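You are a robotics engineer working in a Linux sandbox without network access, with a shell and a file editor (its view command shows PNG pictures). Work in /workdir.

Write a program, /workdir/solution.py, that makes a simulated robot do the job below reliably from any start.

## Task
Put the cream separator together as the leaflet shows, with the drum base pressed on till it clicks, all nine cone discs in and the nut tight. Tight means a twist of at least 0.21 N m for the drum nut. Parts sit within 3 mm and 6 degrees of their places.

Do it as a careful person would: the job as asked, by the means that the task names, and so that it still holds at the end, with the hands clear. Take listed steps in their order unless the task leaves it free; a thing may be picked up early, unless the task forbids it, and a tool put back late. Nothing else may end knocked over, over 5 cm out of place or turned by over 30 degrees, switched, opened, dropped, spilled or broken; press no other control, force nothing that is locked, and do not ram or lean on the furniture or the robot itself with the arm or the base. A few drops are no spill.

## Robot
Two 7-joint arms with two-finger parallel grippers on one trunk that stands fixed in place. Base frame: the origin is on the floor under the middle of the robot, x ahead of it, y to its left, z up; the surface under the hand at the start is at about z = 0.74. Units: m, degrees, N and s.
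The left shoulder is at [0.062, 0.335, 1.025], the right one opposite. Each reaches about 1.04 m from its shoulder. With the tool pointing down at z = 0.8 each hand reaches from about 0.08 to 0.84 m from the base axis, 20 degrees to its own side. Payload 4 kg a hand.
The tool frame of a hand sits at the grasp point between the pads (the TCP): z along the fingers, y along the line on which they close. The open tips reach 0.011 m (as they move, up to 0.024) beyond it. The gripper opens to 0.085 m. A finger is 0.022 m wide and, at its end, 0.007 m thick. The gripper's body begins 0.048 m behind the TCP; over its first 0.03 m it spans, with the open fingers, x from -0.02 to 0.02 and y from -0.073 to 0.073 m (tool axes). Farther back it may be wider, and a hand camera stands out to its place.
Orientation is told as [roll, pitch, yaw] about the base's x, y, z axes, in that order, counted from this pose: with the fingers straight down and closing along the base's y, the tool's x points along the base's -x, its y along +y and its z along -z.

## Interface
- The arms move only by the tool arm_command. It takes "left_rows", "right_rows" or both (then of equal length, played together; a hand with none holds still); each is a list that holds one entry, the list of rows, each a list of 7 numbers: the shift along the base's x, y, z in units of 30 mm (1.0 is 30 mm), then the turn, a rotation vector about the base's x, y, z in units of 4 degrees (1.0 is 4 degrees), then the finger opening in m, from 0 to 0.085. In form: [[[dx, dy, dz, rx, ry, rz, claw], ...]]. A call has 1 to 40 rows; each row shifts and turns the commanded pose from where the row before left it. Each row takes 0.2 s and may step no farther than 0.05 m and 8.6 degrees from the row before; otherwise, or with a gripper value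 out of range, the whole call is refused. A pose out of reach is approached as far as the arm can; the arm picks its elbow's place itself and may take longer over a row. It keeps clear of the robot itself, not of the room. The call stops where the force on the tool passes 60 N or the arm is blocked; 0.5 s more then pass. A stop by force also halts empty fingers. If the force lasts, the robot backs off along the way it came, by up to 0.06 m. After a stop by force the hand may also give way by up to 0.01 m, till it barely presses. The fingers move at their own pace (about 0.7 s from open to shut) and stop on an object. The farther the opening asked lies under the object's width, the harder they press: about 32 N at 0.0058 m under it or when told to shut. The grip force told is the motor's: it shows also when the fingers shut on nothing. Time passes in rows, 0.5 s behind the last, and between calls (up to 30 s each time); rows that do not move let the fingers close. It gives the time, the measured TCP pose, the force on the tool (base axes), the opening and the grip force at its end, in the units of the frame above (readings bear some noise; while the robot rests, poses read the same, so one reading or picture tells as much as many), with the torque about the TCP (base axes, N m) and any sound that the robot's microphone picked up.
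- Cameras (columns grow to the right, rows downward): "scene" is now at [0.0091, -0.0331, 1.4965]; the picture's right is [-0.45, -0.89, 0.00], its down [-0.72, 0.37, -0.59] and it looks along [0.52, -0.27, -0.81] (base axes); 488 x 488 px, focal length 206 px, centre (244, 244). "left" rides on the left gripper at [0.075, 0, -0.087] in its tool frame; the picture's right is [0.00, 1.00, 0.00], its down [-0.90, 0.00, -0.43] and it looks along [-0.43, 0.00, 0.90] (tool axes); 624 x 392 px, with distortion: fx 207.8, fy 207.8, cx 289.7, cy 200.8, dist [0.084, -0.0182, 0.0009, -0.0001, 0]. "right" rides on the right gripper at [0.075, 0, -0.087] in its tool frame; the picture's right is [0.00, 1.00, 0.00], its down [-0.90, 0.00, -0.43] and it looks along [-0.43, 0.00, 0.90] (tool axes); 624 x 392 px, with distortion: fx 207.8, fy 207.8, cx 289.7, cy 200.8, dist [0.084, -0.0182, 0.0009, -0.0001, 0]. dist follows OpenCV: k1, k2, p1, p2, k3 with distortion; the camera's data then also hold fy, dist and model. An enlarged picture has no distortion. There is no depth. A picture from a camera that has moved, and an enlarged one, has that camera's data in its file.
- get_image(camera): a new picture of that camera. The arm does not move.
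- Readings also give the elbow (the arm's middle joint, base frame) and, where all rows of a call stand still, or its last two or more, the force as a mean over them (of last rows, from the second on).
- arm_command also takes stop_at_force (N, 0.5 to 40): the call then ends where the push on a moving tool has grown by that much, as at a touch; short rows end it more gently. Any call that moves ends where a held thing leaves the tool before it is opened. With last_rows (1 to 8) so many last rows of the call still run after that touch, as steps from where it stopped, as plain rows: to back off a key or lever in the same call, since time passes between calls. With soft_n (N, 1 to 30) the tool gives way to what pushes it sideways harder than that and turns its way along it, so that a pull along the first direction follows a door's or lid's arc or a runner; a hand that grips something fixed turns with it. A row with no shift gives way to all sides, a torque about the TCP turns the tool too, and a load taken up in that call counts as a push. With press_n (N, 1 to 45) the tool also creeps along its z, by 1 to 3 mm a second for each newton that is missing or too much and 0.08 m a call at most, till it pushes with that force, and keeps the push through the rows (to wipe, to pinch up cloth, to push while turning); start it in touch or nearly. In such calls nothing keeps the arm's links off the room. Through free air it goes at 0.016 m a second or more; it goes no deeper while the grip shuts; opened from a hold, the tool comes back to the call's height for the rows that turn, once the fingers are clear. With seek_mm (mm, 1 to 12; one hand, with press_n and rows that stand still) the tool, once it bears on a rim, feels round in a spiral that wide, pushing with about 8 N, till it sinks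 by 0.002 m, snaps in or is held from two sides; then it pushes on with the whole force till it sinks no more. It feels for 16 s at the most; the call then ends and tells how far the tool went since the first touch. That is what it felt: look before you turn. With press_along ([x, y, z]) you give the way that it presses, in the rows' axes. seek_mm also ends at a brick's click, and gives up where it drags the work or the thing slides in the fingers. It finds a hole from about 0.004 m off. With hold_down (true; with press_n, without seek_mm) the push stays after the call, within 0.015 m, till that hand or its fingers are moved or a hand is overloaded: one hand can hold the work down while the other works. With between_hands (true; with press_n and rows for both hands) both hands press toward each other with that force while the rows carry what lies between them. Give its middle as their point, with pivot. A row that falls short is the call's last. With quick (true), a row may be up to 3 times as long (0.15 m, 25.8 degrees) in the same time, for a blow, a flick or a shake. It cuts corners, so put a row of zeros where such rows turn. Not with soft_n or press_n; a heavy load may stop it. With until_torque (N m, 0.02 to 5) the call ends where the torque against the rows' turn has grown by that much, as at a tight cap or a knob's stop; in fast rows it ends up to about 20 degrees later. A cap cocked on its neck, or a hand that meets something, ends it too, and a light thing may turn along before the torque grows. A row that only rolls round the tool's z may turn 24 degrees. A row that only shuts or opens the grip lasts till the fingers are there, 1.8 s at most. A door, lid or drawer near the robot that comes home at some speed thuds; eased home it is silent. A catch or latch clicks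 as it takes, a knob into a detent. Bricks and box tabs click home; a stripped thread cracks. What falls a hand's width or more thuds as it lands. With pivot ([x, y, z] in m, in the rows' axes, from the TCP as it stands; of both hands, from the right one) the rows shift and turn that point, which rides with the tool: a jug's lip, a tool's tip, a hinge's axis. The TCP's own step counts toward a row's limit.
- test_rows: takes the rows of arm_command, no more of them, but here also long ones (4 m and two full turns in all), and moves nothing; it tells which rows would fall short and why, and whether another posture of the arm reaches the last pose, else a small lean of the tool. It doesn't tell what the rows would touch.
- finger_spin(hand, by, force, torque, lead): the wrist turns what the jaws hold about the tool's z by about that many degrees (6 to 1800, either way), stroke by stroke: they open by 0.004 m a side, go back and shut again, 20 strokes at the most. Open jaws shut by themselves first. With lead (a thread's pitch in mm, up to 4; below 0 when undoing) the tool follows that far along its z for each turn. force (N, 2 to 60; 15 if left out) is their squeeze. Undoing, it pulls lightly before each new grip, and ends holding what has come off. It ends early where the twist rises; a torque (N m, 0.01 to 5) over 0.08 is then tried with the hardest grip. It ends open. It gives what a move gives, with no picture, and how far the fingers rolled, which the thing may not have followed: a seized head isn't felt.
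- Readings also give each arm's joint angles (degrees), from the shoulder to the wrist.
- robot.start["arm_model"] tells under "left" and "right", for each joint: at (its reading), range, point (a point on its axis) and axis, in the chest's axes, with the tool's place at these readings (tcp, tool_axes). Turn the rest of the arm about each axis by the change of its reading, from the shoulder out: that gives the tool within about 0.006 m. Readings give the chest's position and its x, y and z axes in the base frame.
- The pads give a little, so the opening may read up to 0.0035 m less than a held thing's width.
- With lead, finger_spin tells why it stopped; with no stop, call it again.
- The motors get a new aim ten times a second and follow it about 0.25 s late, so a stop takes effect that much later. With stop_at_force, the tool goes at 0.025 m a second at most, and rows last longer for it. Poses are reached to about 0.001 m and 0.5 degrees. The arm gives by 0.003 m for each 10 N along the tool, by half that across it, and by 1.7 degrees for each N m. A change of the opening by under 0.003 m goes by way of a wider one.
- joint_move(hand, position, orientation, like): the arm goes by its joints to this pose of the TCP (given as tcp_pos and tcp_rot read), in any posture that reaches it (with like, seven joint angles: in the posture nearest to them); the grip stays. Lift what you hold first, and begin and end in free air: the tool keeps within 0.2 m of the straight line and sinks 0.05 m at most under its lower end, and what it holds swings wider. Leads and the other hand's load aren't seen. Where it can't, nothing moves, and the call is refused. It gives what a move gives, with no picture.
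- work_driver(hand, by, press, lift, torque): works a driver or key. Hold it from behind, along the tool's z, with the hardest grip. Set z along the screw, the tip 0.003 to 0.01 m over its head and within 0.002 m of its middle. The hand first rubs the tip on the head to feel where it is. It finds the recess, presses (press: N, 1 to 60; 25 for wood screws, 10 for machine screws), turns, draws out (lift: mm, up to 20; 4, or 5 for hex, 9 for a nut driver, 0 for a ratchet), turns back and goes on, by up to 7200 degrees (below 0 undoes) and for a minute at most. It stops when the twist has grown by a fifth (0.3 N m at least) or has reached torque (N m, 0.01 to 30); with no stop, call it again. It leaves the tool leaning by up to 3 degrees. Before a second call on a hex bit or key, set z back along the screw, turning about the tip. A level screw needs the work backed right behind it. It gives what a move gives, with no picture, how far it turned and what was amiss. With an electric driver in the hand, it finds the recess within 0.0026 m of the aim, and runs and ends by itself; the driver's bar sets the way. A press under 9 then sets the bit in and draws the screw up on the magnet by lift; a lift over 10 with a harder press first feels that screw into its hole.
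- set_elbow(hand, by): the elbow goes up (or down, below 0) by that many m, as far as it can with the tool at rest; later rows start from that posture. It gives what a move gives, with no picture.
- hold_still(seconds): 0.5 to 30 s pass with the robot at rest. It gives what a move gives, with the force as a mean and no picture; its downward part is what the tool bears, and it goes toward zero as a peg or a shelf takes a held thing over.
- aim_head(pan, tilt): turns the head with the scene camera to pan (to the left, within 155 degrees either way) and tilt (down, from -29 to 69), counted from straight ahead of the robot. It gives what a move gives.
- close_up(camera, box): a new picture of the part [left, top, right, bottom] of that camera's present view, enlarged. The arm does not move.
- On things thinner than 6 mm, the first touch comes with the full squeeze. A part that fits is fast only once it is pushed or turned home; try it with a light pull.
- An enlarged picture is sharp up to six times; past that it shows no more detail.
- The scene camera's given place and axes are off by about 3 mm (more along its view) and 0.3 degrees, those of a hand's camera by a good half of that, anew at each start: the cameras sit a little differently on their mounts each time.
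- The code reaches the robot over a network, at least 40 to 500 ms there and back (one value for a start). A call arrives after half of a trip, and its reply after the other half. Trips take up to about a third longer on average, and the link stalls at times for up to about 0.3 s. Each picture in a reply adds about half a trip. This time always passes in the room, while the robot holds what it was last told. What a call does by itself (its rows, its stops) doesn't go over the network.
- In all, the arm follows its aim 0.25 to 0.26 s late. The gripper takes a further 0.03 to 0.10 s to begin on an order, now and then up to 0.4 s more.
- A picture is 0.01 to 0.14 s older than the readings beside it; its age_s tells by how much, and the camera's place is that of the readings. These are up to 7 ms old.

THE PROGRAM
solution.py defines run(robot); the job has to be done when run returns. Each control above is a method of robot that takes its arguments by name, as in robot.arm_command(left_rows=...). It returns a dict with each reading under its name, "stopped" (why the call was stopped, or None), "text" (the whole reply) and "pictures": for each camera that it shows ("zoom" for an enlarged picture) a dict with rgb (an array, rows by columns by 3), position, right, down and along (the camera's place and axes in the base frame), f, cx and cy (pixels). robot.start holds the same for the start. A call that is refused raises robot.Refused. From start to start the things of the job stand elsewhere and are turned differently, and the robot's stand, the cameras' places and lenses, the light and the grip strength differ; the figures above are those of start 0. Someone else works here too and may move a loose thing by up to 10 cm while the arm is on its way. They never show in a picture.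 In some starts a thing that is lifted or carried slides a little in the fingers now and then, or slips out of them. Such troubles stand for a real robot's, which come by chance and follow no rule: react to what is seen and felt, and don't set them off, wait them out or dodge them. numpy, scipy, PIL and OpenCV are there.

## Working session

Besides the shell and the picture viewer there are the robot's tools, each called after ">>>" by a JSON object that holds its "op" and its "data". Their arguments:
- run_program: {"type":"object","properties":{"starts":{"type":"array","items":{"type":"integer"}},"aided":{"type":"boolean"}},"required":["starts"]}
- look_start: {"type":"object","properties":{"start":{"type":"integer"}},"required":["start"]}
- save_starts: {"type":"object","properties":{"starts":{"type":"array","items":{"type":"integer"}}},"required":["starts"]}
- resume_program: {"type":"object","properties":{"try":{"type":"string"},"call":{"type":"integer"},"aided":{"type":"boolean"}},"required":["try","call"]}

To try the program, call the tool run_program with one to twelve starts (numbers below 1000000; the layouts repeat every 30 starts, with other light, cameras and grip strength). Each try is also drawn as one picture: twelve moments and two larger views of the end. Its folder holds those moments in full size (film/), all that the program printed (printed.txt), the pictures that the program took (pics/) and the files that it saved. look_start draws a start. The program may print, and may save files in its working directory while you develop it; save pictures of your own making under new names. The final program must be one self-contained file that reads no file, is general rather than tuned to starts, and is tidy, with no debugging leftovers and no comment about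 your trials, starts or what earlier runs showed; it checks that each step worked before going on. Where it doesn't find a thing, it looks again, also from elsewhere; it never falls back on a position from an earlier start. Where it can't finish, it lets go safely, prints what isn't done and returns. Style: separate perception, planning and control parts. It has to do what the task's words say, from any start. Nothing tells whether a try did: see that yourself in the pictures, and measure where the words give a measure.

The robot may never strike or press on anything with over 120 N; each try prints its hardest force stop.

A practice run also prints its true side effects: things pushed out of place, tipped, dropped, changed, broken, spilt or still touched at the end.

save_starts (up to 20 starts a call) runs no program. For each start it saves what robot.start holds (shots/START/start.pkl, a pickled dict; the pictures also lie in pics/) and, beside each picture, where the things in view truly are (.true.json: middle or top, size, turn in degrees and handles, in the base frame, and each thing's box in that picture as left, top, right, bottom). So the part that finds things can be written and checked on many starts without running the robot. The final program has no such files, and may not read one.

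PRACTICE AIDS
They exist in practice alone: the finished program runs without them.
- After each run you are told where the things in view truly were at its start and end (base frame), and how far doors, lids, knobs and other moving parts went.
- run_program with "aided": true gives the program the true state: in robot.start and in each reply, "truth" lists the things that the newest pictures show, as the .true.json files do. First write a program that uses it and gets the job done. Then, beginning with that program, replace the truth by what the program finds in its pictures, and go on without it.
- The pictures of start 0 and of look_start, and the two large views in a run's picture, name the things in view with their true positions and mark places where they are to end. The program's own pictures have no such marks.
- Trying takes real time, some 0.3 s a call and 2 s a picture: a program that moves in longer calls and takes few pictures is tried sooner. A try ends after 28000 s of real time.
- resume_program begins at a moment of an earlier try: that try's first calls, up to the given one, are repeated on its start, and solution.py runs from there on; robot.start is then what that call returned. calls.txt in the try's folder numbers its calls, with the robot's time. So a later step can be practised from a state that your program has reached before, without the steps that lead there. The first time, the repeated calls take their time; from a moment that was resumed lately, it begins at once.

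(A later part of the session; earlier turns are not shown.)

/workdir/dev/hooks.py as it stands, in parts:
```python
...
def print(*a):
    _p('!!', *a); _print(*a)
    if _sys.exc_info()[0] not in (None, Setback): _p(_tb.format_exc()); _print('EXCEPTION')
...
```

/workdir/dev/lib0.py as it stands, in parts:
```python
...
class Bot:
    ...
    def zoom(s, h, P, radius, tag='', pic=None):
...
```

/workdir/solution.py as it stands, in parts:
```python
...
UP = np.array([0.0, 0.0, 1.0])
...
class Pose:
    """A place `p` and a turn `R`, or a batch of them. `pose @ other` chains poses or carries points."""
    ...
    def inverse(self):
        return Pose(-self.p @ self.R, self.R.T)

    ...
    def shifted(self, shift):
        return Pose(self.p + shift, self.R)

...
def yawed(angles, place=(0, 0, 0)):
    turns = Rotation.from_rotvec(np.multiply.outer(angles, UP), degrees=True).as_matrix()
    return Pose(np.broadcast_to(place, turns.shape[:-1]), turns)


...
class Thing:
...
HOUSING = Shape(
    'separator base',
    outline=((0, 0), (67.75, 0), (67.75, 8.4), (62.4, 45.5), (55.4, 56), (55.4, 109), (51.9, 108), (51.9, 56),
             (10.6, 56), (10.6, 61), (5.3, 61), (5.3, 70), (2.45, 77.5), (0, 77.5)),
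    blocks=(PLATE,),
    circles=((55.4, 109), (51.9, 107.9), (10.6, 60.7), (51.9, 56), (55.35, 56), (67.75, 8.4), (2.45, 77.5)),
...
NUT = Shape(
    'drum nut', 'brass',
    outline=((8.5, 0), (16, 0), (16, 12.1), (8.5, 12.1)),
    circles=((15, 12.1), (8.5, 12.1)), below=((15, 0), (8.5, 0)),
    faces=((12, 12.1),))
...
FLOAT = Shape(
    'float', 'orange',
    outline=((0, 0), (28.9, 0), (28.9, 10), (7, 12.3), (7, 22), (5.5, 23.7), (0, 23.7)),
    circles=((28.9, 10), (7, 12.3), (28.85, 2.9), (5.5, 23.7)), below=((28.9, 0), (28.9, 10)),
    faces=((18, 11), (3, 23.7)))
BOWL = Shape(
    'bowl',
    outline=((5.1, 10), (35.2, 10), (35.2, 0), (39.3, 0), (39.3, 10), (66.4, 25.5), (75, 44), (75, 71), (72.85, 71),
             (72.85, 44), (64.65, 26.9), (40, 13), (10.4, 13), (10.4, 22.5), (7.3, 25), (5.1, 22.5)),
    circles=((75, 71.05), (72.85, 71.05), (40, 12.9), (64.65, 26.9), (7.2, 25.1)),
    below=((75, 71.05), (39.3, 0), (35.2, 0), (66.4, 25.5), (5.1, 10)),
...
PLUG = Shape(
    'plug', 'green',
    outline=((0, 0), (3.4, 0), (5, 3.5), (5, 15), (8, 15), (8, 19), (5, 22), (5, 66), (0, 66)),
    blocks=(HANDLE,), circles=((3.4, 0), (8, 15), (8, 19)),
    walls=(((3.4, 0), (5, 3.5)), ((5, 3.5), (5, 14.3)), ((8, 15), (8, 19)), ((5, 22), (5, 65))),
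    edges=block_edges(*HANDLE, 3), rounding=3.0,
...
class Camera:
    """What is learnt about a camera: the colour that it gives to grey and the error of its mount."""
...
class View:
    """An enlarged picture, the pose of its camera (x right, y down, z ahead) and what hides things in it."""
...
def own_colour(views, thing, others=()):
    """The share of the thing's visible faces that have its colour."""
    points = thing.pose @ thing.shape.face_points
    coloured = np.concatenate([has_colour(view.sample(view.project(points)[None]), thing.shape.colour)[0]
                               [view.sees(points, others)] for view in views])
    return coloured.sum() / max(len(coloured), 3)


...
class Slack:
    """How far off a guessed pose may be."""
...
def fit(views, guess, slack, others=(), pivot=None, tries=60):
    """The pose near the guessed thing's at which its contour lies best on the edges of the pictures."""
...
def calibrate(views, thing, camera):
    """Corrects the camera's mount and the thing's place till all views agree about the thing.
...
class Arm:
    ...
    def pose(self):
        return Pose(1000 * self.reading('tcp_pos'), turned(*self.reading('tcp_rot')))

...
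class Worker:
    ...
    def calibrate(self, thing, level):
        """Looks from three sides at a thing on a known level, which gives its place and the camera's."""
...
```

>>> {"op": "run_program", "data": {"starts": [20,21,22,23,24,25,26,27,28,29]}}

```text
start 20: the program ran to its end; ended at 1190 s after 398 calls; force stops 0; side effects: none; picture: runs/031_start20/film.png
truly, at the start (base frame, m): separator base middle [0.55, -0.225, 0.794], turned -88.0 degrees; sealing ring middle [0.429, 0.221, 0.759], turned -94.0 degrees; cone disc middle [0.514, 0.215, 0.771], turned -94.0 degrees; cone disc middle [0.508, 0.127, 0.771], turned -94.0 degrees; cone disc middle [0.501, 0.04, 0.771], turned -94.0 degrees; cone disc middle [0.599, 0.209, 0.771], turned -94.0 degrees; cone disc middle [0.593, 0.121, 0.771], turned -94.0 degrees; cone disc middle [0.586, 0.033, 0.771], turned -94.0 degrees; cone disc middle [0.684, 0.203, 0.771], turned -94.0 degrees; cone disc middle [0.678, 0.115, 0.771], turned -94.0 degrees; cone disc middle [0.671, 0.027, 0.771], turned -94.0 degrees; top disc middle [0.665, -0.061, 0.779], turned -94.0 degrees; drum hood middle [0.414, 0.111, 0.785], turned -54.0 degrees; milk spout middle [0.447, -0.395, 0.764], turned -2.0 degrees; cream spout middle [0.441, -0.664, 0.764], turned 90.0 degrees; float chamber middle [0.741, -0.614, 0.763], turned 118.0 degrees
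truly, at the end (base frame, m): separator base middle [0.55, -0.225, 0.794], turned -88.0 degrees; sealing ring middle [0.55, -0.225, 0.808], turned -94.0 degrees; cone disc middle [0.551, -0.225, 0.848], turned -91.0 degrees; cone disc middle [0.55, -0.225, 0.836], turned -95.0 degrees; cone disc middle [0.551, -0.225, 0.824], turned -94.0 degrees; cone disc middle [0.551, -0.225, 0.844], turned -68.0 degrees; cone disc middle [0.55, -0.225, 0.832], turned -93.0 degrees; cone disc middle [0.551, -0.225, 0.82], turned -88.0 degrees; cone disc middle [0.55, -0.225, 0.852], turned -85.0 degrees; cone disc middle [0.551, -0.225, 0.84], turned -58.0 degrees; cone disc middle [0.55, -0.225, 0.828], turned -92.0 degrees; top disc middle [0.55, -0.224, 0.864], turned -89.0 degrees; drum hood middle [0.551, -0.225, 0.846], turned -52.0 degrees; milk spout middle [0.535, -0.207, 0.859], turned -138.0 degrees; cream spout middle [0.536, -0.244, 0.885], turned -39.0 degrees; float chamber middle [0.55, -0.225, 0.913], turned 119.0 degrees
Setback: the cone disc has shifted in the fingers.
The separator is put together.

start 21: the program ran to its end; ended at 1191 s after 395 calls; force stops 0; side effects: none; picture: runs/031_start21/film.png
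truly, at the start (base frame, m): separator base middle [0.552, -0.082, 0.794], turned -90.0 degrees; sealing ring middle [0.4, 0.324, 0.759], turned -88.0 degrees; cone disc middle [0.486, 0.327, 0.771], turned -88.0 degrees; cone disc middle [0.488, 0.239, 0.771], turned -88.0 degrees; cone disc middle [0.491, 0.151, 0.771], turned -88.0 degrees; cone disc middle [0.571, 0.329, 0.771], turned -88.0 degrees; cone disc middle [0.573, 0.241, 0.771], turned -88.0 degrees; cone disc middle [0.576, 0.153, 0.771], turned -88.0 degrees; cone disc middle [0.656, 0.331, 0.771], turned -88.0 degrees; cone disc middle [0.659, 0.243, 0.771], turned -88.0 degrees; cone disc middle [0.661, 0.155, 0.771], turned -88.0 degrees; top disc middle [0.664, 0.067, 0.779], turned -88.0 degrees; drum hood middle [0.362, 0.225, 0.785], turned 59.0 degrees; milk spout middle [0.408, -0.29, 0.764], turned -180.0 degrees; cream spout middle [0.435, -0.557, 0.761], turned 24.0 degrees; float chamber middle [0.707, -0.481, 0.764], turned 143.0 degrees
truly, at the end (base frame, m): separator base middle [0.552, -0.082, 0.794], turned -90.0 degrees; sealing ring middle [0.553, -0.081, 0.808], turned -103.0 degrees; cone disc middle [0.553, -0.082, 0.848], turned -83.0 degrees; cone disc middle [0.553, -0.082, 0.836], turned -88.0 degrees; cone disc middle [0.553, -0.082, 0.824], turned -83.0 degrees; cone disc middle [0.553, -0.082, 0.844], turned -86.0 degrees; cone disc middle [0.553, -0.081, 0.832], turned -84.0 degrees; cone disc middle [0.553, -0.082, 0.82], turned -88.0 degrees; cone disc middle [0.553, -0.082, 0.852], turned -89.0 degrees; cone disc middle [0.553, -0.082, 0.84], turned -88.0 degrees; cone disc middle [0.553, -0.081, 0.828], turned -90.0 degrees; top disc middle [0.552,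 -0.082, 0.864], turned -90.0 degrees; drum hood middle [0.552, -0.081, 0.846], turned 59.0 degrees; milk spout middle [0.538, -0.063, 0.859], turned -140.0 degrees; cream spout middle [0.539, -0.099, 0.885], turned -40.0 degrees; float chamber middle [0.554, -0.08, 0.913], turned 150.0 degrees
Setback: the fingers missed the float chamber.
Setback: the float chamber is not where it was.
The separator is put together.

start 22: the program ran to its end; ended at 1038 s after 378 calls; force stops 0; side effects: none; picture: runs/031_start22/film.png
truly, at the start (base frame, m): separator base middle [0.542, -0.083, 0.794], turned -89.0 degrees; sealing ring middle [0.414, 0.325, 0.759], turned -90.0 degrees; cone disc middle [0.499, 0.325, 0.771], turned -90.0 degrees; cone disc middle [0.499, 0.237, 0.771], turned -90.0 degrees; cone disc middle [0.499, 0.149, 0.771], turned -90.0 degrees; cone disc middle [0.585, 0.325, 0.771], turned -90.0 degrees; cone disc middle [0.585, 0.237, 0.771], turned -90.0 degrees; cone disc middle [0.585, 0.149, 0.771], turned -90.0 degrees; cone disc middle [0.67, 0.325, 0.771], turned -90.0 degrees; cone disc middle [0.67, 0.237, 0.771], turned -90.0 degrees; cone disc middle [0.67, 0.149, 0.771], turned -90.0 degrees; top disc middle [0.67, 0.061, 0.779], turned -90.0 degrees; drum hood middle [0.384, 0.206, 0.785], turned 92.0 degrees; milk spout middle [0.431, -0.298, 0.764], turned 65.0 degrees; cream spout middle [0.436, -0.533, 0.764], turned 173.0 degrees; float chamber middle [0.708, -0.495, 0.766], turned -82.0 degrees
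truly, at the end (base frame, m): separator base middle [0.542, -0.083, 0.794], turned -89.0 degrees; sealing ring middle [0.543, -0.083, 0.808], turned -89.0 degrees; cone disc middle [0.544, -0.082, 0.844], turned -90.0 degrees; cone disc middle [0.543, -0.083, 0.836], turned -90.0 degrees; cone disc middle [0.544, -0.083, 0.824], turned -90.0 degrees; cone disc middle [0.543, -0.083, 0.848], turned -91.0 degrees; cone disc middle [0.543, -0.083, 0.832], turned -96.0 degrees; cone disc middle [0.543, -0.083, 0.82], turned -90.0 degrees; cone disc middle [0.543, -0.083, 0.852], turned -91.0 degrees; cone disc middle [0.543, -0.082, 0.84], turned -91.0 degrees; cone disc middle [0.544, -0.082, 0.828], turned -90.0 degrees; top disc middle [0.544, -0.083, 0.864], turned -98.0 degrees; drum hood middle [0.543, -0.083, 0.846], turned 92.0 degrees; milk spout middle [0.528, -0.065, 0.859], turned -139.0 degrees; cream spout middle [0.528, -0.101, 0.885], turned -40.0 degrees; float chamber middle [0.543, -0.083, 0.913], turned -81.0 degrees
The separator is put together.

start 23: the program ran to its end; ended at 1299 s after 464 calls; force stops 0; side effects: none; picture: runs/031_start23/film.png
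truly, at the start (base frame, m): separator base middle [0.6, -0.187, 0.794], turned -84.0 degrees; sealing ring middle [0.407, 0.233, 0.759], turned -88.0 degrees; cone disc middle [0.492, 0.236, 0.771], turned -88.0 degrees; cone disc middle [0.495, 0.148, 0.771], turned -88.0 degrees; cone disc middle [0.498, 0.06, 0.771], turned -88.0 degrees; cone disc middle [0.578, 0.238, 0.771], turned -88.0 degrees; cone disc middle [0.581, 0.15, 0.771], turned -88.0 degrees; cone disc middle [0.583, 0.062, 0.771], turned -88.0 degrees; cone disc middle [0.663, 0.241, 0.771], turned -88.0 degrees; cone disc middle [0.666, 0.153, 0.771], turned -88.0 degrees; cone disc middle [0.669, 0.065, 0.771], turned -88.0 degrees; top disc middle [0.672, -0.023, 0.779], turned -88.0 degrees; drum hood middle [0.413, 0.057, 0.785], turned -88.0 degrees; milk spout middle [0.43, -0.444, 0.764], turned 110.0 degrees; cream spout middle [0.45, -0.639, 0.764], turned 0.0 degrees; float chamber middle [0.715, -0.546, 0.766], turned -174.0 degrees
truly, at the end (base frame, m): separator base middle [0.6, -0.187, 0.794], turned -84.0 degrees; sealing ring middle [0.601, -0.187, 0.808], turned -82.0 degrees; cone disc middle [0.601, -0.186, 0.852], turned -87.0 degrees; cone disc middle [0.601, -0.186, 0.84], turned -88.0 degrees; cone disc middle [0.601, -0.186, 0.828], turned -84.0 degrees; cone disc middle [0.601, -0.187, 0.844], turned -87.0 degrees; cone disc middle [0.601, -0.187, 0.832], turned -89.0 degrees; cone disc middle [0.601, -0.187, 0.82], turned -78.0 degrees; cone disc middle [0.601, -0.187, 0.848], turned -87.0 degrees; cone disc middle [0.601, -0.187, 0.836], turned -87.0 degrees; cone disc middle [0.602, -0.187, 0.824], turned -90.0 degrees; top disc middle [0.601, -0.187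, 0.864], turned -81.0 degrees; drum hood middle [0.602, -0.186, 0.846], turned -83.0 degrees; milk spout middle [0.584, -0.169, 0.859], turned -136.0 degrees; cream spout middle [0.587, -0.206, 0.885], turned -34.0 degrees; float chamber middle [0.601, -0.185, 0.913], turned -167.0 degrees
Setback: the drum nut is not where it was.
Setback: no grip gets the drum nut to its seat.
Setback: the fingers missed the plug.
Setback: the fingers missed the plug.
Setback: the plug is not where it was.
The separator is put together.

start 24: the program ran to its end; ended at 1167 s after 394 calls; force stops 0; side effects: none; picture: runs/031_start24/film.png
truly, at the start (base frame, m): separator base middle [0.552, -0.082, 0.794], turned -90.0 degrees; sealing ring middle [0.414, 0.325, 0.759], turned -90.0 degrees; cone disc middle [0.499, 0.325, 0.771], turned -90.0 degrees; cone disc middle [0.499, 0.237, 0.771], turned -90.0 degrees; cone disc middle [0.499, 0.149, 0.771], turned -90.0 degrees; cone disc middle [0.584, 0.325, 0.771], turned -90.0 degrees; cone disc middle [0.585, 0.237, 0.771], turned -90.0 degrees; cone disc middle [0.585, 0.149, 0.771], turned -90.0 degrees; cone disc middle [0.67, 0.325, 0.771], turned -90.0 degrees; cone disc middle [0.67, 0.237, 0.771], turned -90.0 degrees; cone disc middle [0.67, 0.149, 0.771], turned -90.0 degrees; top disc middle [0.67, 0.061, 0.779], turned -90.0 degrees; drum hood middle [0.389, 0.134, 0.785], turned -162.0 degrees; milk spout middle [0.435, -0.255, 0.764], turned -2.0 degrees; cream spout middle [0.428, -0.445, 0.764], turned -2.0 degrees; float chamber middle [0.697, -0.476, 0.766], turned -165.0 degrees
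truly, at the end (base frame, m): separator base middle [0.552, -0.082, 0.794], turned -90.0 degrees; sealing ring middle [0.553, -0.081, 0.808], turned -91.0 degrees; cone disc middle [0.553, -0.082, 0.848], turned -90.0 degrees; cone disc middle [0.553, -0.082, 0.836], turned -89.0 degrees; cone disc middle [0.553, -0.082, 0.824], turned -92.0 degrees; cone disc middle [0.553, -0.081, 0.844], turned -90.0 degrees; cone disc middle [0.553, -0.082, 0.832], turned -91.0 degrees; cone disc middle [0.553, -0.082, 0.82], turned -92.0 degrees; cone disc middle [0.553, -0.082, 0.852], turned -90.0 degrees; cone disc middle [0.553, -0.081, 0.84], turned -90.0 degrees; cone disc middle [0.553, -0.082, 0.828], turned -90.0 degrees; top disc middle [0.553, -0.081, 0.864], turned -84.0 degrees; drum hood middle [0.553, -0.082, 0.846], turned -160.0 degrees; milk spout middle [0.538, -0.063, 0.859], turned -139.0 degrees; cream spout middle [0.539, -0.1, 0.885], turned -38.0 degrees; float chamber middle [0.553, -0.082, 0.913], turned -166.0 degrees
Setback: the drum nut is not where it was.
Setback: the drum nut left the fingers.
Setback: the milk spout left the fingers.
The separator is put together.

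start 25: the program ran to its end; ended at 1149 s after 370 calls; force stops 0; side effects: none; picture: runs/031_start25/film.png
truly, at the start (base frame, m): separator base middle [0.536, -0.137, 0.794], turned -95.0 degrees; sealing ring middle [0.41, 0.301, 0.759], turned -90.0 degrees; cone disc middle [0.495, 0.301, 0.771], turned -90.0 degrees; cone disc middle [0.496, 0.213, 0.771], turned -90.0 degrees; cone disc middle [0.496, 0.125, 0.771], turned -90.0 degrees; cone disc middle [0.581, 0.302, 0.771], turned -90.0 degrees; cone disc middle [0.581, 0.214, 0.771], turned -90.0 degrees; cone disc middle [0.581, 0.126, 0.771], turned -90.0 degrees; cone disc middle [0.666, 0.302, 0.771], turned -90.0 degrees; cone disc middle [0.666, 0.214, 0.771], turned -90.0 degrees; cone disc middle [0.667, 0.126, 0.771], turned -90.0 degrees; top disc middle [0.667, 0.038, 0.779], turned -90.0 degrees; drum hood middle [0.399, -0.121, 0.777], turned -82.0 degrees; milk spout middle [0.41, -0.316, 0.764], turned 167.0 degrees; cream spout middle [0.437, -0.502, 0.764], turned -108.0 degrees; float chamber middle [0.653, -0.46, 0.766], turned 8.0 degrees
truly, at the end (base frame, m): separator base middle [0.536, -0.137, 0.794], turned -95.0 degrees; sealing ring middle [0.536, -0.137, 0.808], turned -110.0 degrees; cone disc middle [0.537, -0.137, 0.848], turned -95.0 degrees; cone disc middle [0.536, -0.137, 0.832], turned -95.0 degrees; cone disc middle [0.537, -0.137, 0.82], turned -99.0 degrees; cone disc middle [0.536, -0.137, 0.844], turned -95.0 degrees; cone disc middle [0.537, -0.136, 0.836], turned -95.0 degrees; cone disc middle [0.537, -0.137, 0.824], turned -94.0 degrees; cone disc middle [0.537, -0.137, 0.852], turned -96.0 degrees; cone disc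 middle [0.536, -0.137, 0.84], turned -96.0 degrees; cone disc middle [0.537, -0.137, 0.828], turned -93.0 degrees; top disc middle [0.536, -0.137, 0.864], turned -105.0 degrees; drum hood middle [0.536, -0.136, 0.846], turned -88.0 degrees; milk spout middle [0.523, -0.118, 0.859], turned -145.0 degrees; cream spout middle [0.519, -0.154, 0.885], turned -47.0 degrees; float chamber middle [0.537, -0.138, 0.913], turned 3.0 degrees
Setback: the plug does not go in.
The separator is put together.

start 26: the program ran to its end; ended at 1150 s after 394 calls; force stops 0; side effects: none; picture: runs/031_start26/film.png
truly, at the start (base frame, m): separator base middle [0.467, -0.174, 0.794], turned -90.0 degrees; sealing ring middle [0.321, 0.227, 0.759], turned -86.0 degrees; cone disc middle [0.406, 0.233, 0.771], turned -86.0 degrees; cone disc middle [0.412, 0.146, 0.771], turned -86.0 degrees; cone disc middle [0.419, 0.058, 0.771], turned -86.0 degrees; cone disc middle [0.491, 0.239, 0.771], turned -86.0 degrees; cone disc middle [0.498, 0.151, 0.771], turned -86.0 degrees; cone disc middle [0.504, 0.064, 0.771], turned -86.0 degrees; cone disc middle [0.576, 0.245, 0.771], turned -86.0 degrees; cone disc middle [0.583, 0.157, 0.771], turned -86.0 degrees; cone disc middle [0.589, 0.07, 0.771], turned -86.0 degrees; top disc middle [0.595, -0.018, 0.779], turned -86.0 degrees; drum hood middle [0.297, 0.061, 0.785], turned 14.0 degrees; milk spout middle [0.327, -0.424, 0.764], turned -167.0 degrees; cream spout middle [0.326, -0.654, 0.763], turned -83.0 degrees; float chamber middle [0.638, -0.568, 0.763], turned -81.0 degrees
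truly, at the end (base frame, m): separator base middle [0.467, -0.174, 0.794], turned -90.0 degrees; sealing ring middle [0.467, -0.175, 0.808], turned -82.0 degrees; cone disc middle [0.467, -0.174, 0.844], turned -85.0 degrees; cone disc middle [0.468, -0.174, 0.832], turned -84.0 degrees; cone disc middle [0.467, -0.174, 0.82], turned -83.0 degrees; cone disc middle [0.467, -0.174, 0.848], turned -90.0 degrees; cone disc middle [0.468, -0.174, 0.836], turned -84.0 degrees; cone disc middle [0.468, -0.174, 0.824], turned -84.0 degrees; cone disc middle [0.468, -0.174, 0.852], turned -90.0 degrees; cone disc middle [0.468, -0.174, 0.84], turned -91.0 degrees; cone disc middle [0.468, -0.174, 0.828], turned -91.0 degrees; top disc middle [0.468, -0.174, 0.864], turned -88.0 degrees; milk spout middle [0.452, -0.156, 0.859], turned -140.0 degrees; cream spout middle [0.453, -0.192, 0.885], turned -39.0 degrees; float chamber middle [0.467, -0.173, 0.913], turned -81.0 degrees; milk float middle [0.468, -0.173, 0.917], turned 90.0 degrees
Setback: the fingers missed the drum base.
The separator is put together.

start 27: the program ran to its end; ended at 1189 s after 376 calls; force stops 0; side effects: none; picture: runs/031_start27/film.png
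truly, at the start (base frame, m): separator base middle [0.443, -0.234, 0.794], turned -83.0 degrees; sealing ring middle [0.264, 0.175, 0.759], turned -90.0 degrees; cone disc middle [0.349, 0.175, 0.771], turned -90.0 degrees; cone disc middle [0.349, 0.087, 0.771], turned -90.0 degrees; cone disc middle [0.349, -0.001, 0.771], turned -90.0 degrees; cone disc middle [0.435, 0.175, 0.771], turned -90.0 degrees; cone disc middle [0.435, 0.087, 0.771], turned -90.0 degrees; cone disc middle [0.435, -0.001, 0.771], turned -90.0 degrees; cone disc middle [0.52, 0.175, 0.771], turned -90.0 degrees; cone disc middle [0.52, 0.087, 0.771], turned -90.0 degrees; cone disc middle [0.52, -0.001, 0.771], turned -90.0 degrees; top disc middle [0.52, -0.089, 0.779], turned -90.0 degrees; drum hood middle [0.223, 0.035, 0.785], turned 172.0 degrees; milk spout middle [0.237, -0.401, 0.764], turned -160.0 degrees; cream spout middle [0.282, -0.599, 0.764], turned 0.0 degrees; float chamber middle [0.356, -0.768, 0.758], turned -100.0 degrees
truly, at the end (base frame, m): separator base middle [0.443, -0.234, 0.794], turned -83.0 degrees; sealing ring middle [0.443, -0.233, 0.808], turned -82.0 degrees; cone disc middle [0.443, -0.233, 0.852], turned -83.0 degrees; cone disc middle [0.444, -0.234, 0.84], turned -84.0 degrees; cone disc middle [0.443, -0.234, 0.828], turned -83.0 degrees; cone disc middle [0.444, -0.234, 0.844], turned -83.0 degrees; cone disc middle [0.444, -0.233, 0.832], turned -82.0 degrees; cone disc middle [0.444, -0.234, 0.82], turned -83.0 degrees; cone disc middle [0.443, -0.233, 0.848], turned -83.0 degrees; cone disc middle [0.444, -0.233, 0.836], turned -82.0 degrees; cone disc middle [0.444, -0.233, 0.824], turned -88.0 degrees; top disc middle [0.443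, -0.234, 0.864], turned -82.0 degrees; drum hood middle [0.444, -0.233, 0.846], turned 179.0 degrees; milk spout middle [0.427, -0.217, 0.859], turned -133.0 degrees; cream spout middle [0.432, -0.254, 0.885], turned -33.0 degrees; float chamber middle [0.445, -0.233, 0.913], turned -92.0 degrees
The separator is put together.

start 28: the program ran to its end; ended at 1165 s after 397 calls; force stops 0; side effects: none; picture: runs/031_start28/film.png
truly, at the start (base frame, m): separator base middle [0.547, -0.181, 0.794], turned 99.0 degrees; sealing ring middle [0.348, 0.224, 0.759], turned -90.0 degrees; cone disc middle [0.434, 0.224, 0.771], turned -90.0 degrees; cone disc middle [0.434, 0.136, 0.771], turned -90.0 degrees; cone disc middle [0.434, 0.048, 0.771], turned -90.0 degrees; cone disc middle [0.519, 0.224, 0.771], turned -90.0 degrees; cone disc middle [0.519, 0.136, 0.771], turned -90.0 degrees; cone disc middle [0.519, 0.048, 0.771], turned -90.0 degrees; cone disc middle [0.604, 0.224, 0.771], turned -90.0 degrees; cone disc middle [0.604, 0.136, 0.771], turned -90.0 degrees; cone disc middle [0.605, 0.048, 0.771], turned -90.0 degrees; top disc middle [0.605, -0.04, 0.779], turned -90.0 degrees; drum hood middle [0.341, 0.112, 0.785], turned 15.0 degrees; milk spout middle [0.388, -0.372, 0.764], turned 1.0 degrees; cream spout middle [0.381, -0.584, 0.764], turned 90.0 degrees; float chamber middle [0.587, -0.568, 0.766], turned 1.0 degrees
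truly, at the end (base frame, m): separator base middle [0.547, -0.181, 0.794], turned 99.0 degrees; sealing ring middle [0.546, -0.181, 0.808], turned -96.0 degrees; cone disc middle [0.546, -0.181, 0.852], turned -95.0 degrees; cone disc middle [0.546, -0.181, 0.84], turned -96.0 degrees; cone disc middle [0.546, -0.181, 0.828], turned -96.0 degrees; cone disc middle [0.546, -0.181, 0.844], turned -96.0 degrees; cone disc middle [0.546, -0.181, 0.832], turned -95.0 degrees; cone disc middle [0.546, -0.18, 0.82], turned -96.0 degrees; cone disc middle [0.546, -0.18, 0.848], turned -94.0 degrees; cone disc middle [0.546, -0.181, 0.836], turned -95.0 degrees; cone disc middle [0.546, -0.181, 0.824], turned -95.0 degrees; top disc middle [0.546, -0.181, 0.864], turned -95.0 degrees; drum hood middle [0.546, -0.181, 0.846], turned 9.0 degrees; milk spout middle [0.564, -0.196, 0.859], turned 49.0 degrees; cream spout middle [0.558, -0.16, 0.885], turned 150.0 degrees; float chamber middle [0.546, -0.181, 0.913], turned -4.0 degrees
Setback: the fingers missed the milk spout.
Setback: the milk spout is not where it was.
The separator is put together.

start 29: the program ran to its end; ended at 1225 s after 439 calls; force stops 0; side effects: none; picture: runs/031_start29/film.png
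truly, at the start (base frame, m): separator base middle [0.534, -0.129, 0.794], turned -93.0 degrees; sealing ring middle [0.406, 0.297, 0.759], turned -90.0 degrees; cone disc middle [0.492, 0.297, 0.771], turned -90.0 degrees; cone disc middle [0.492, 0.209, 0.771], turned -90.0 degrees; cone disc middle [0.492, 0.121, 0.771], turned -90.0 degrees; cone disc middle [0.577, 0.297, 0.771], turned -90.0 degrees; cone disc middle [0.577, 0.209, 0.771], turned -90.0 degrees; cone disc middle [0.577, 0.121, 0.771], turned -90.0 degrees; cone disc middle [0.662, 0.297, 0.771], turned -90.0 degrees; cone disc middle [0.662, 0.209, 0.771], turned -90.0 degrees; cone disc middle [0.662, 0.121, 0.771], turned -90.0 degrees; top disc middle [0.662, 0.033, 0.779], turned -90.0 degrees; drum hood middle [0.496, 0.028, 0.785], turned -74.0 degrees; milk spout middle [0.379, -0.331, 0.764], turned 9.0 degrees; cream spout middle [0.467, -0.497, 0.764], turned 97.0 degrees; float chamber middle [0.67, -0.563, 0.765], turned 39.0 degrees
truly, at the end (base frame, m): separator base middle [0.534, -0.129, 0.794], turned -93.0 degrees; sealing ring middle [0.534, -0.129, 0.808], turned -169.0 degrees; cone disc middle [0.535, -0.129, 0.848], turned -64.0 degrees; cone disc middle [0.535, -0.129, 0.836], turned -97.0 degrees; cone disc middle [0.535, -0.129, 0.824], turned -88.0 degrees; cone disc middle [0.535, -0.129, 0.844], turned -89.0 degrees; cone disc middle [0.536, -0.129, 0.832], turned -92.0 degrees; cone disc middle [0.535, -0.129, 0.82], turned -94.0 degrees; cone disc middle [0.535, -0.129, 0.852], turned -94.0 degrees; cone disc middle [0.535, -0.129, 0.84], turned -95.0 degrees; cone disc middle [0.535, -0.129, 0.828], turned -90.0 degrees; top disc middle [0.535, -0.129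, 0.864], turned -94.0 degrees; drum hood middle [0.535, -0.129, 0.846], turned -79.0 degrees; milk spout middle [0.521, -0.11, 0.859], turned -143.0 degrees; cream spout middle [0.518, -0.146, 0.885], turned -44.0 degrees; float chamber middle [0.534, -0.129, 0.913], turned 36.0 degrees
Setback: the drum nut left the fingers.
Setback: the bowl left the fingers.
The separator is put together.
```

```bash
cd /workdir; cmp solution.py runs/031_start20/solution.py && echo same; ls runs/031_start20 | head; head -5 runs/031_start20/calls.txt | cut -c1-200; for s in 20 21 22 23 24 25 26 27 28 29; do echo "== $s"; grep -i "finger_spin\|snap\|click\|crack\|thud" runs/031_start$s/calls.txt | cut -c1-220; done; ls runs/031_start20/pics | tail -6
```

```text
same
calls.txt
film
film.png
pics
printed.txt
solution.py
1 1.7 s set_elbow
2 10.5 s arm_command
3 11.8 s arm_command
4 16.8 s arm_command
5 17.1 s close_up
== 20
287 826.0 s finger_spin
290 887.5 s finger_spin
293 944.0 s finger_spin
== 21
257 740.2 s finger_spin
260 802.3 s finger_spin
263 859.4 s finger_spin
== 22
262 662.4 s finger_spin
265 723.3 s finger_spin
268 777.4 s finger_spin
== 23
305 835.1 s finger_spin
308 896.0 s finger_spin
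311 953.3 s finger_spin
== 24
267 722.1 s finger_spin
270 783.4 s finger_spin
273 860.1 s finger_spin
== 25
251 769.3 s finger_spin
254 830.9 s finger_spin
257 887.5 s finger_spin
== 26
278 766.8 s finger_spin
281 828.2 s finger_spin
284 896.0 s finger_spin
== 27
251 739.1 s finger_spin
254 800.9 s finger_spin
257 866.4 s finger_spin
== 28
269 766.6 s finger_spin
272 827.5 s finger_spin
275 893.2 s finger_spin
== 29
298 766.0 s finger_spin
301 827.2 s finger_spin
304 894.5 s finger_spin
430_zoom.json
430_zoom.png
437_zoom.json
437_zoom.png
444_zoom.json
444_zoom.png
```

```bash
cd /workdir/runs; python3 - <<'E'
import cv2,numpy as np,glob
ims=[]
for s in range(20,30):
    f=sorted(glob.glob(f'031_start{s}/pics/*.png'))[-1]; im=cv2.imread(f); im=cv2.resize(im,(400,252),interpolation=cv2.INTER_AREA); cv2.putText(im,f'{s} '+f.split('/')[-1],(4,16),0,.5,(0,0,255),1); ims.append(im)
ims+=[ims[0]*0]*2
cv2.imwrite('/workdir/v/a.png',np.vstack([np.hstack(ims[i:i+4]) for i in range(0,12,4)]))
E
```

```text
(no output)
```

View /workdir/v/a.png

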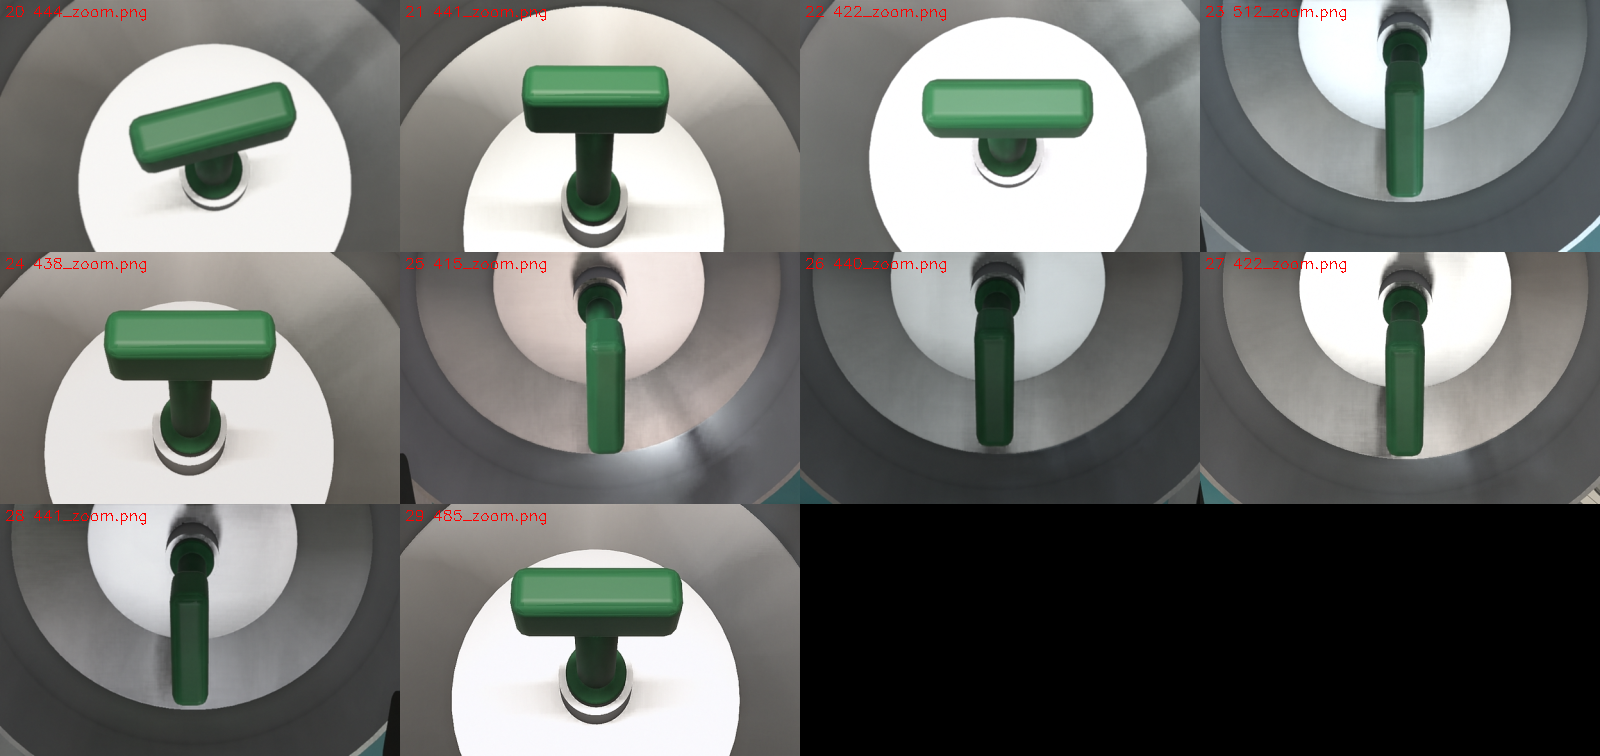

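```bash
cd /workdir/dev; cat ../runs/031_start20/pics/444_zoom.json | head -c 600; echo; cat > t43.py <<'E'
from dbg import *
import warnings; warnings.simplefilter('ignore')
BASE={20:(550,-225,-88),21:(552,-82,-90),22:(542,-83,-89),23:(600,-187,-84),24:(552,-82,-90),25:(536,-137,-95),26:(467,-174,-90),27:(443,-234,-83),28:(547,-181,99),29:(534,-129,-93)}
def pic(f):
    j=json.load(open(f[:-4]+'.json')); j['rgb']=cv2.imread(f)[...,::-1].copy(); return j
nuts=[];floats=[]
for s,(x,y,yaw) in BASE.items():
    d=f'/workdir/runs/031_start{s}'; F=sorted(glob.glob(d+'/pics/*zoom.png'))
    calls=[l.split() for l in open(d+'/calls.txt')]; cu=[int(c[0]) for c in calls if c[-1]=='close_up']; assert len(cu)==len(F),(len(cu),len(F))
    cam=Camera(pic(d+'/pics/000_right.png')); H=yawed(yaw-90,(x,y,740)); V=[View(pic(F[-1]),cam)]
    p=fit(V,Thing(PLUG,H.shifted(191.5*UP)),Slack(2,3,2,6),tries=150); r=H.inverse@p.pose
    spin=max(int(c[0]) for c in calls if c[-1]=='finger_spin'); k=next(i for i,n in enumerate(cu) if n>spin)+1
    W=[View(pic(F[k]),cam)]; n=fit(W,Thing(NUT,H.shifted(142.7*UP)),Slack(2,3,2),tries=150); q=H.inverse@n.pose
    print(s,'plug',r.p.round(1),f'tilt {r.tilt:.1f} turn {(r.heading+90)%180-90:.1f} m{p.match:.2f}','| nut',q.p.round(1),f'tilt {q.tilt:.1f} m{n.match:.2f}')
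    nuts.append(cv2.resize(cv2.imread(F[k]),(320,200),interpolation=cv2.INTER_AREA))
    best=max(((fit([View(pic(f),cam)],Thing(FLOAT,H.shifted(165.4*UP)),Slack(2,2,2),tries=30),f) for f in F[k+8:-3]),key=lambda e:e[0].match*(e[0].seen>0.3)*own_colour([View(pic(e[1]),cam)],Thing(FLOAT,e[0].pose)))
    q=H.inverse@best[0].pose; print('    float',q.p.round(1),f'tilt {q.tilt:.1f} m{best[0].match:.2f}'); floats.append(cv2.resize(cv2.imread(best[1]),(320,200),interpolation=cv2.INTER_AREA))
cv2.imwrite('/workdir/v/a.png',np.vstack([np.hstack(a[i:i+5]) for a in (nuts,floats) for i in (0,5)]))
ends=[cv2.resize(cv2.imread(f'/workdir/runs/031_start{s}/film.png')[600:,120:520],(320,320),interpolation=cv2.INTER_AREA) for s in BASE]
ends=[]
for s in BASE:
    im=cv2.imread(sorted(glob.glob(f'/workdir/runs/031_start{s}/film/*.png'))[-1]); h,w=im.shape[:2]; ends.append(cv2.resize(im[int(h*.3):int(h*.8),int(w*.25):int(w*.75)],(320,320),interpolation=cv2.INTER_CUBIC))
cv2.imwrite('/workdir/v/b.png',np.vstack([np.hstack(ends[i:i+5]) for i in (0,5)]))
E
timeout 500 python3 t43.py; cmp ../solution.py ../runs/031_start20/solution.py && echo same
```

```text
{"position": [0.5167, -0.2181, 1.17], "right": [-0.2207, -0.9753, -0.0076], "down": [-0.9136, 0.2094, -0.3486], "along": [0.3415, -0.07, -0.9373], "f": 1233.8, "cx": 322.0, "cy": -1.1, "age_s": 0.104}
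20 plug [  1.2   0.8 189.9] tilt 0.2 turn -0.4 m0.92 | nut [  0.1  -1.6 142.4] tilt 0.2 m0.96
    float [  0.7   0.6 164.9] tilt 0.3 m0.62
21 plug [  2.5  -1.4 191.8] tilt 0.2 turn 0.8 m0.96 | nut [  1.2  -0.6 144.2] tilt 0.1 m0.94
    float [ -0.1  -2.8 165.8] tilt 2.4 m0.51
22 plug [ -4.3  -0.7 191.1] tilt 0.1 turn -0.2 m0.92 | nut [ -1.2  -2.2 140.6] tilt 0.0 m1.00
    float [  0.1  -1.9 164.7] tilt 2.5 m0.55
23 plug [ -0.7  -1.9 191.1] tilt 0.1 turn 0.4 m0.95 | nut [ -0.6  -0.4 142.1] tilt 0.2 m0.95
    float [ -2.8  -0.4 164.8] tilt 0.2 m0.65
24 plug [ -1.   -2.4 190.5] tilt 0.1 turn -0.3 m0.92 | nut [ -3.9  -0.9 142.6] tilt 0.4 m0.92
    float [  1.1  -1.5 164.5] tilt 0.4 m0.71
25 plug [ -0.4   2.1 192. ] tilt 0.2 turn 0.4 m0.96 | nut [ -0.5  -2.1 143.2] tilt 0.2 m0.99
    float [  0.1   1.4 166. ] tilt 0.3 m0.63
26 plug [  2.5  -2.1 191.8] tilt 0.2 turn 0.3 m0.95 | nut [ -2.4   3.  144.1] tilt 0.2 m1.00
    float [  1.3  -0.3 165.9] tilt 0.2 m0.66
27 plug [ -1.7   0.8 192.1] tilt 0.2 turn 0.2 m0.93 | nut [ -1.2   2.3 143.3] tilt 0.1 m1.00
    float [ -1.2   2.3 166.5] tilt 0.1 m0.93
28 plug [  2.   -0.  188.9] tilt 0.2 turn 0.9 m0.96 | nut [  1.9  -1.7 140. ] tilt 0.2 m0.90
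    float [  1.9   1.8 162.9] tilt 0.1 m0.65
29 plug [  1.2   0.5 191.2] tilt 0.1 turn -0.4 m0.93 | nut [ -0.7   0.3 142.8] tilt 0.2 m0.91
    float [ -0.7  -0.8 165.5] tilt 0.1 m0.67
same
```

View /workdir/v/a.png

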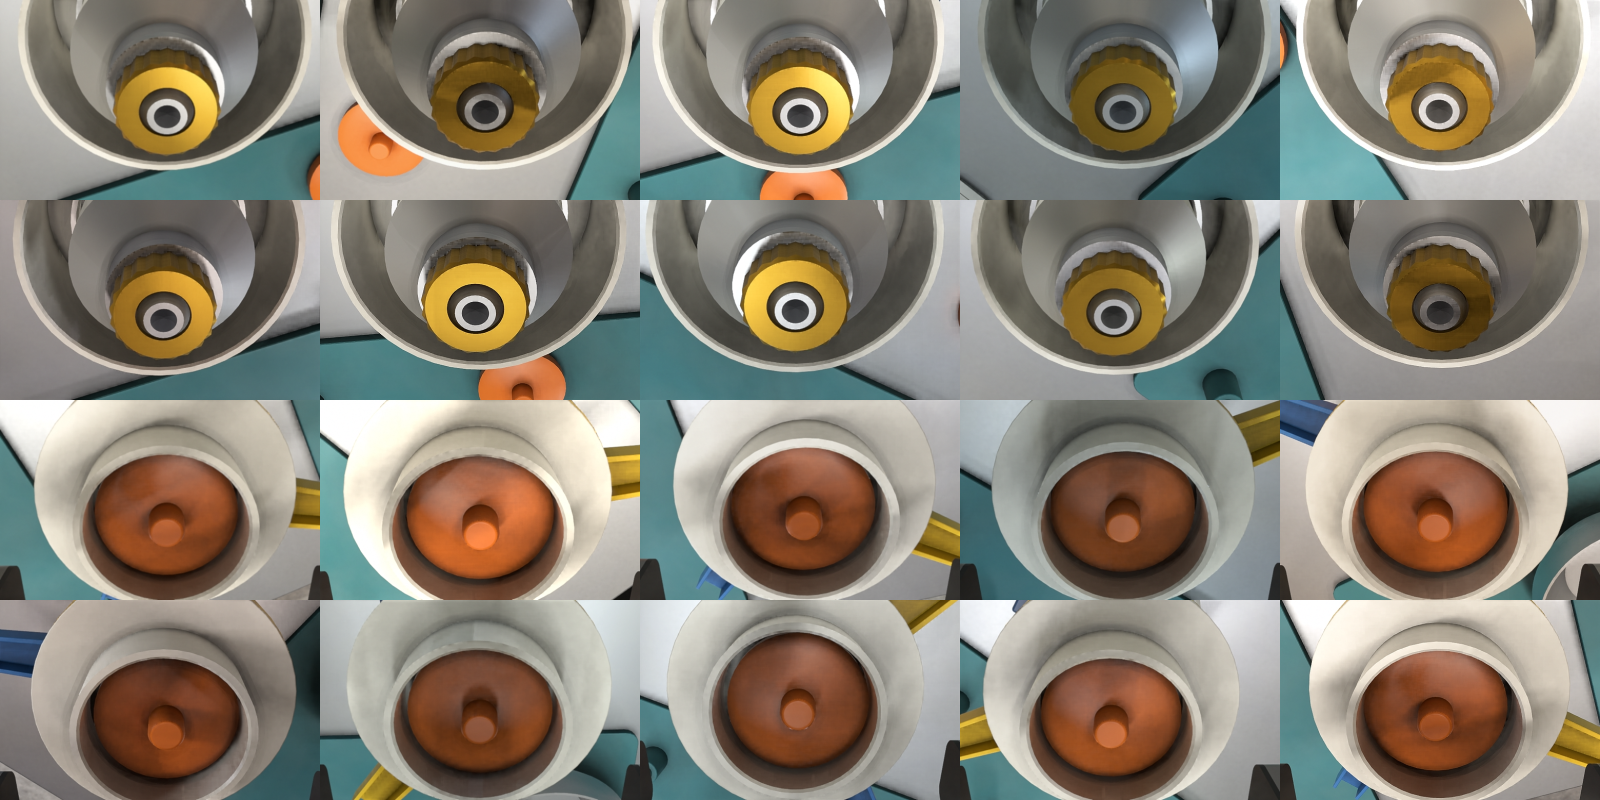

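View /workdir/v/b.png

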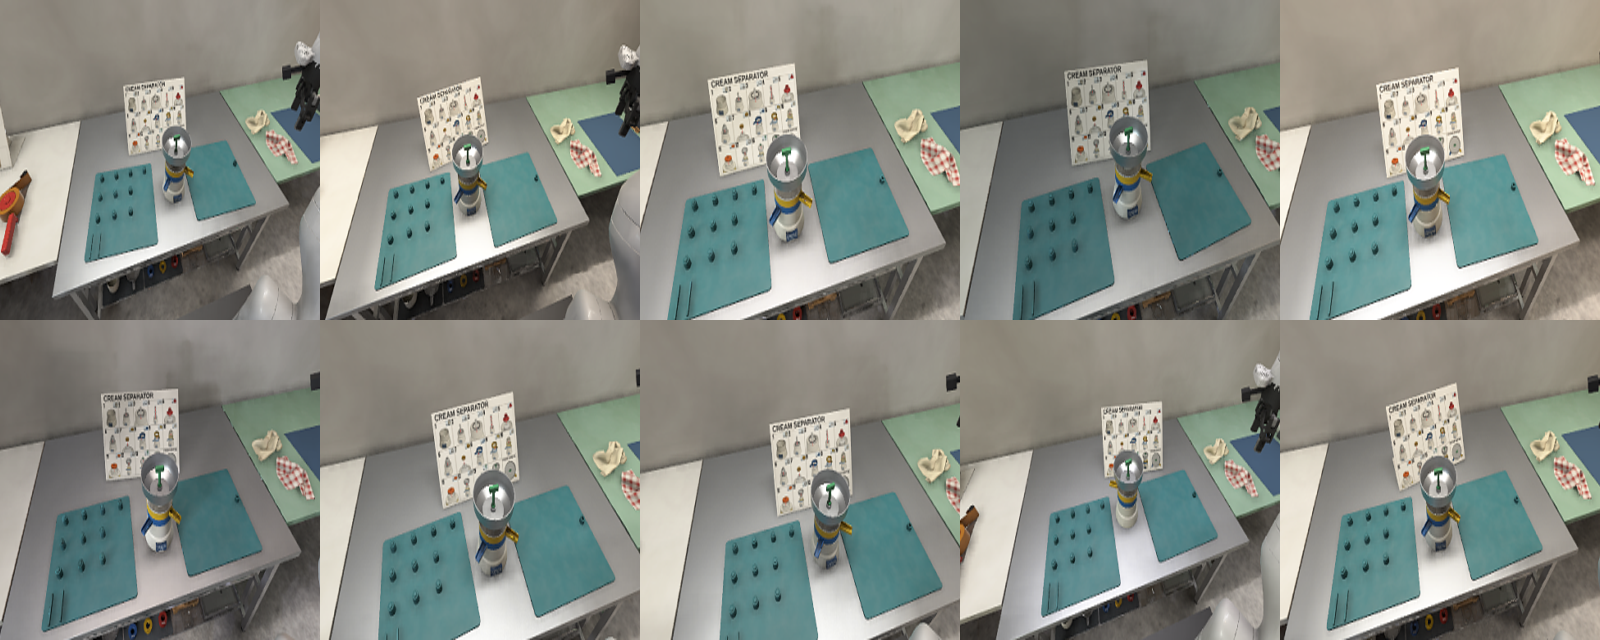

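```bash
cd /workdir/dev; cat > t44.py <<'E'
from dbg import *
import warnings; warnings.simplefilter('ignore')
exec(open('t43.py').read().split('nuts=[]')[0].split("'ignore')")[1])
for s,(x,y,yaw) in BASE.items():
    d=f'/workdir/runs/031_start{s}'; F=sorted(glob.glob(d+'/pics/*zoom.png'))
    calls=[l.split() for l in open(d+'/calls.txt')]; cu=[int(c[0]) for c in calls if c[-1]=='close_up']
    cam=Camera(pic(d+'/pics/000_right.png')); T=yawed(yaw-90,(x,y,740)); h=Thing(HOUSING,T); C=[View(pic(f),cam) for f in F[5:8]]
    ok=calibrate(C,h,cam); H=Pose(h.pose.p,T.R); out=f'{s} cal {ok} base-true {(h.pose.p-T.p)[:2].round(1)}'
    V=[View(pic(F[-1]),cam)]
    p=fit(V,Thing(PLUG,H.shifted(191.5*UP)),Slack(2,3,2,6),tries=150); r=H.inverse@p.pose
    out+=f' | plug off {np.hypot(*r.p[:2]):.1f} z {r.p[2]:.1f} turn {(r.heading+90)%180-90:.1f}'
    fs=[fit([View(pic(f),cam)],Thing(BOWL,H.shifted(182*UP)),Slack(2,2,1),tries=60) for f in F[-3:]]; b=max(fs,key=lambda f:f.match*f.seen); q=H.inverse@b.pose
    out+=f' | bowl off {np.hypot(*q.p[:2]):.1f} z {q.p[2]:.1f} tilt {q.tilt:.1f} m{b.match:.2f}'
    spin=max(int(c[0]) for c in calls if c[-1]=='finger_spin'); k=next(i for i,n in enumerate(cu) if n>spin)+1
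    n=fit([View(pic(F[k]),cam)],Thing(NUT,H.shifted(142.7*UP)),Slack(2,3,2),tries=150); q=H.inverse@n.pose
    print(out,f'| nut off {np.hypot(*q.p[:2]):.1f} z {q.p[2]:.1f}',flush=True)
E
timeout 500 python3 t44.py; cd ..; cmp solution.py runs/031_start20/solution.py && echo same
```

```text
20 cal True base-true [0.8 0.6] | plug off 1.6 z 190.4 turn -0.4 | bowl off 1.4 z 181.9 tilt 0.2 m0.68 | nut off 0.1 z 142.5
21 cal True base-true [ 0.9 -0.3] | plug off 1.9 z 191.1 turn 0.8 | bowl off 1.3 z 183.0 tilt 0.3 m0.26 | nut off 2.4 z 140.7
22 cal True base-true [2.1 1. ] | plug off 0.3 z 190.9 turn -0.2 | bowl off 0.6 z 182.0 tilt 0.0 m0.64 | nut off 2.9 z 142.1
23 cal True base-true [1.3 0.7] | plug off 2.4 z 191.6 turn 0.2 | bowl off 1.4 z 182.5 tilt 0.5 m0.85 | nut off 0.2 z 142.6
24 cal True base-true [0.8 0.2] | plug off 0.3 z 191.3 turn -0.5 | bowl off 0.8 z 182.3 tilt 0.4 m0.46 | nut off 3.0 z 143.3
25 cal True base-true [0.3 0.7] | plug off 1.6 z 191.0 turn 0.5 | bowl off 2.2 z 181.5 tilt 0.1 m0.92 | nut off 0.1 z 142.3
26 cal True base-true [0. 0.] | plug off 2.0 z 191.3 turn 0.3 | bowl off 1.3 z 182.0 tilt 0.0 m0.89 | nut off 2.8 z 143.5
27 cal True base-true [0.3 0.9] | plug off 0.5 z 191.4 turn 0.2 | bowl off 0.9 z 181.8 tilt 0.0 m0.66 | nut off 4.7 z 142.5
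28 cal True base-true [-0.4 -0.4] | plug off 1.0 z 191.4 turn 0.8 | bowl off 1.1 z 181.9 tilt 0.1 m0.90 | nut off 0.4 z 142.4
29 cal True base-true [0.9 0.2] | plug off 1.8 z 191.2 turn -0.4 | bowl off 1.6 z 182.1 tilt 0.2 m0.49 | nut off 0.2 z 142.7
same
```

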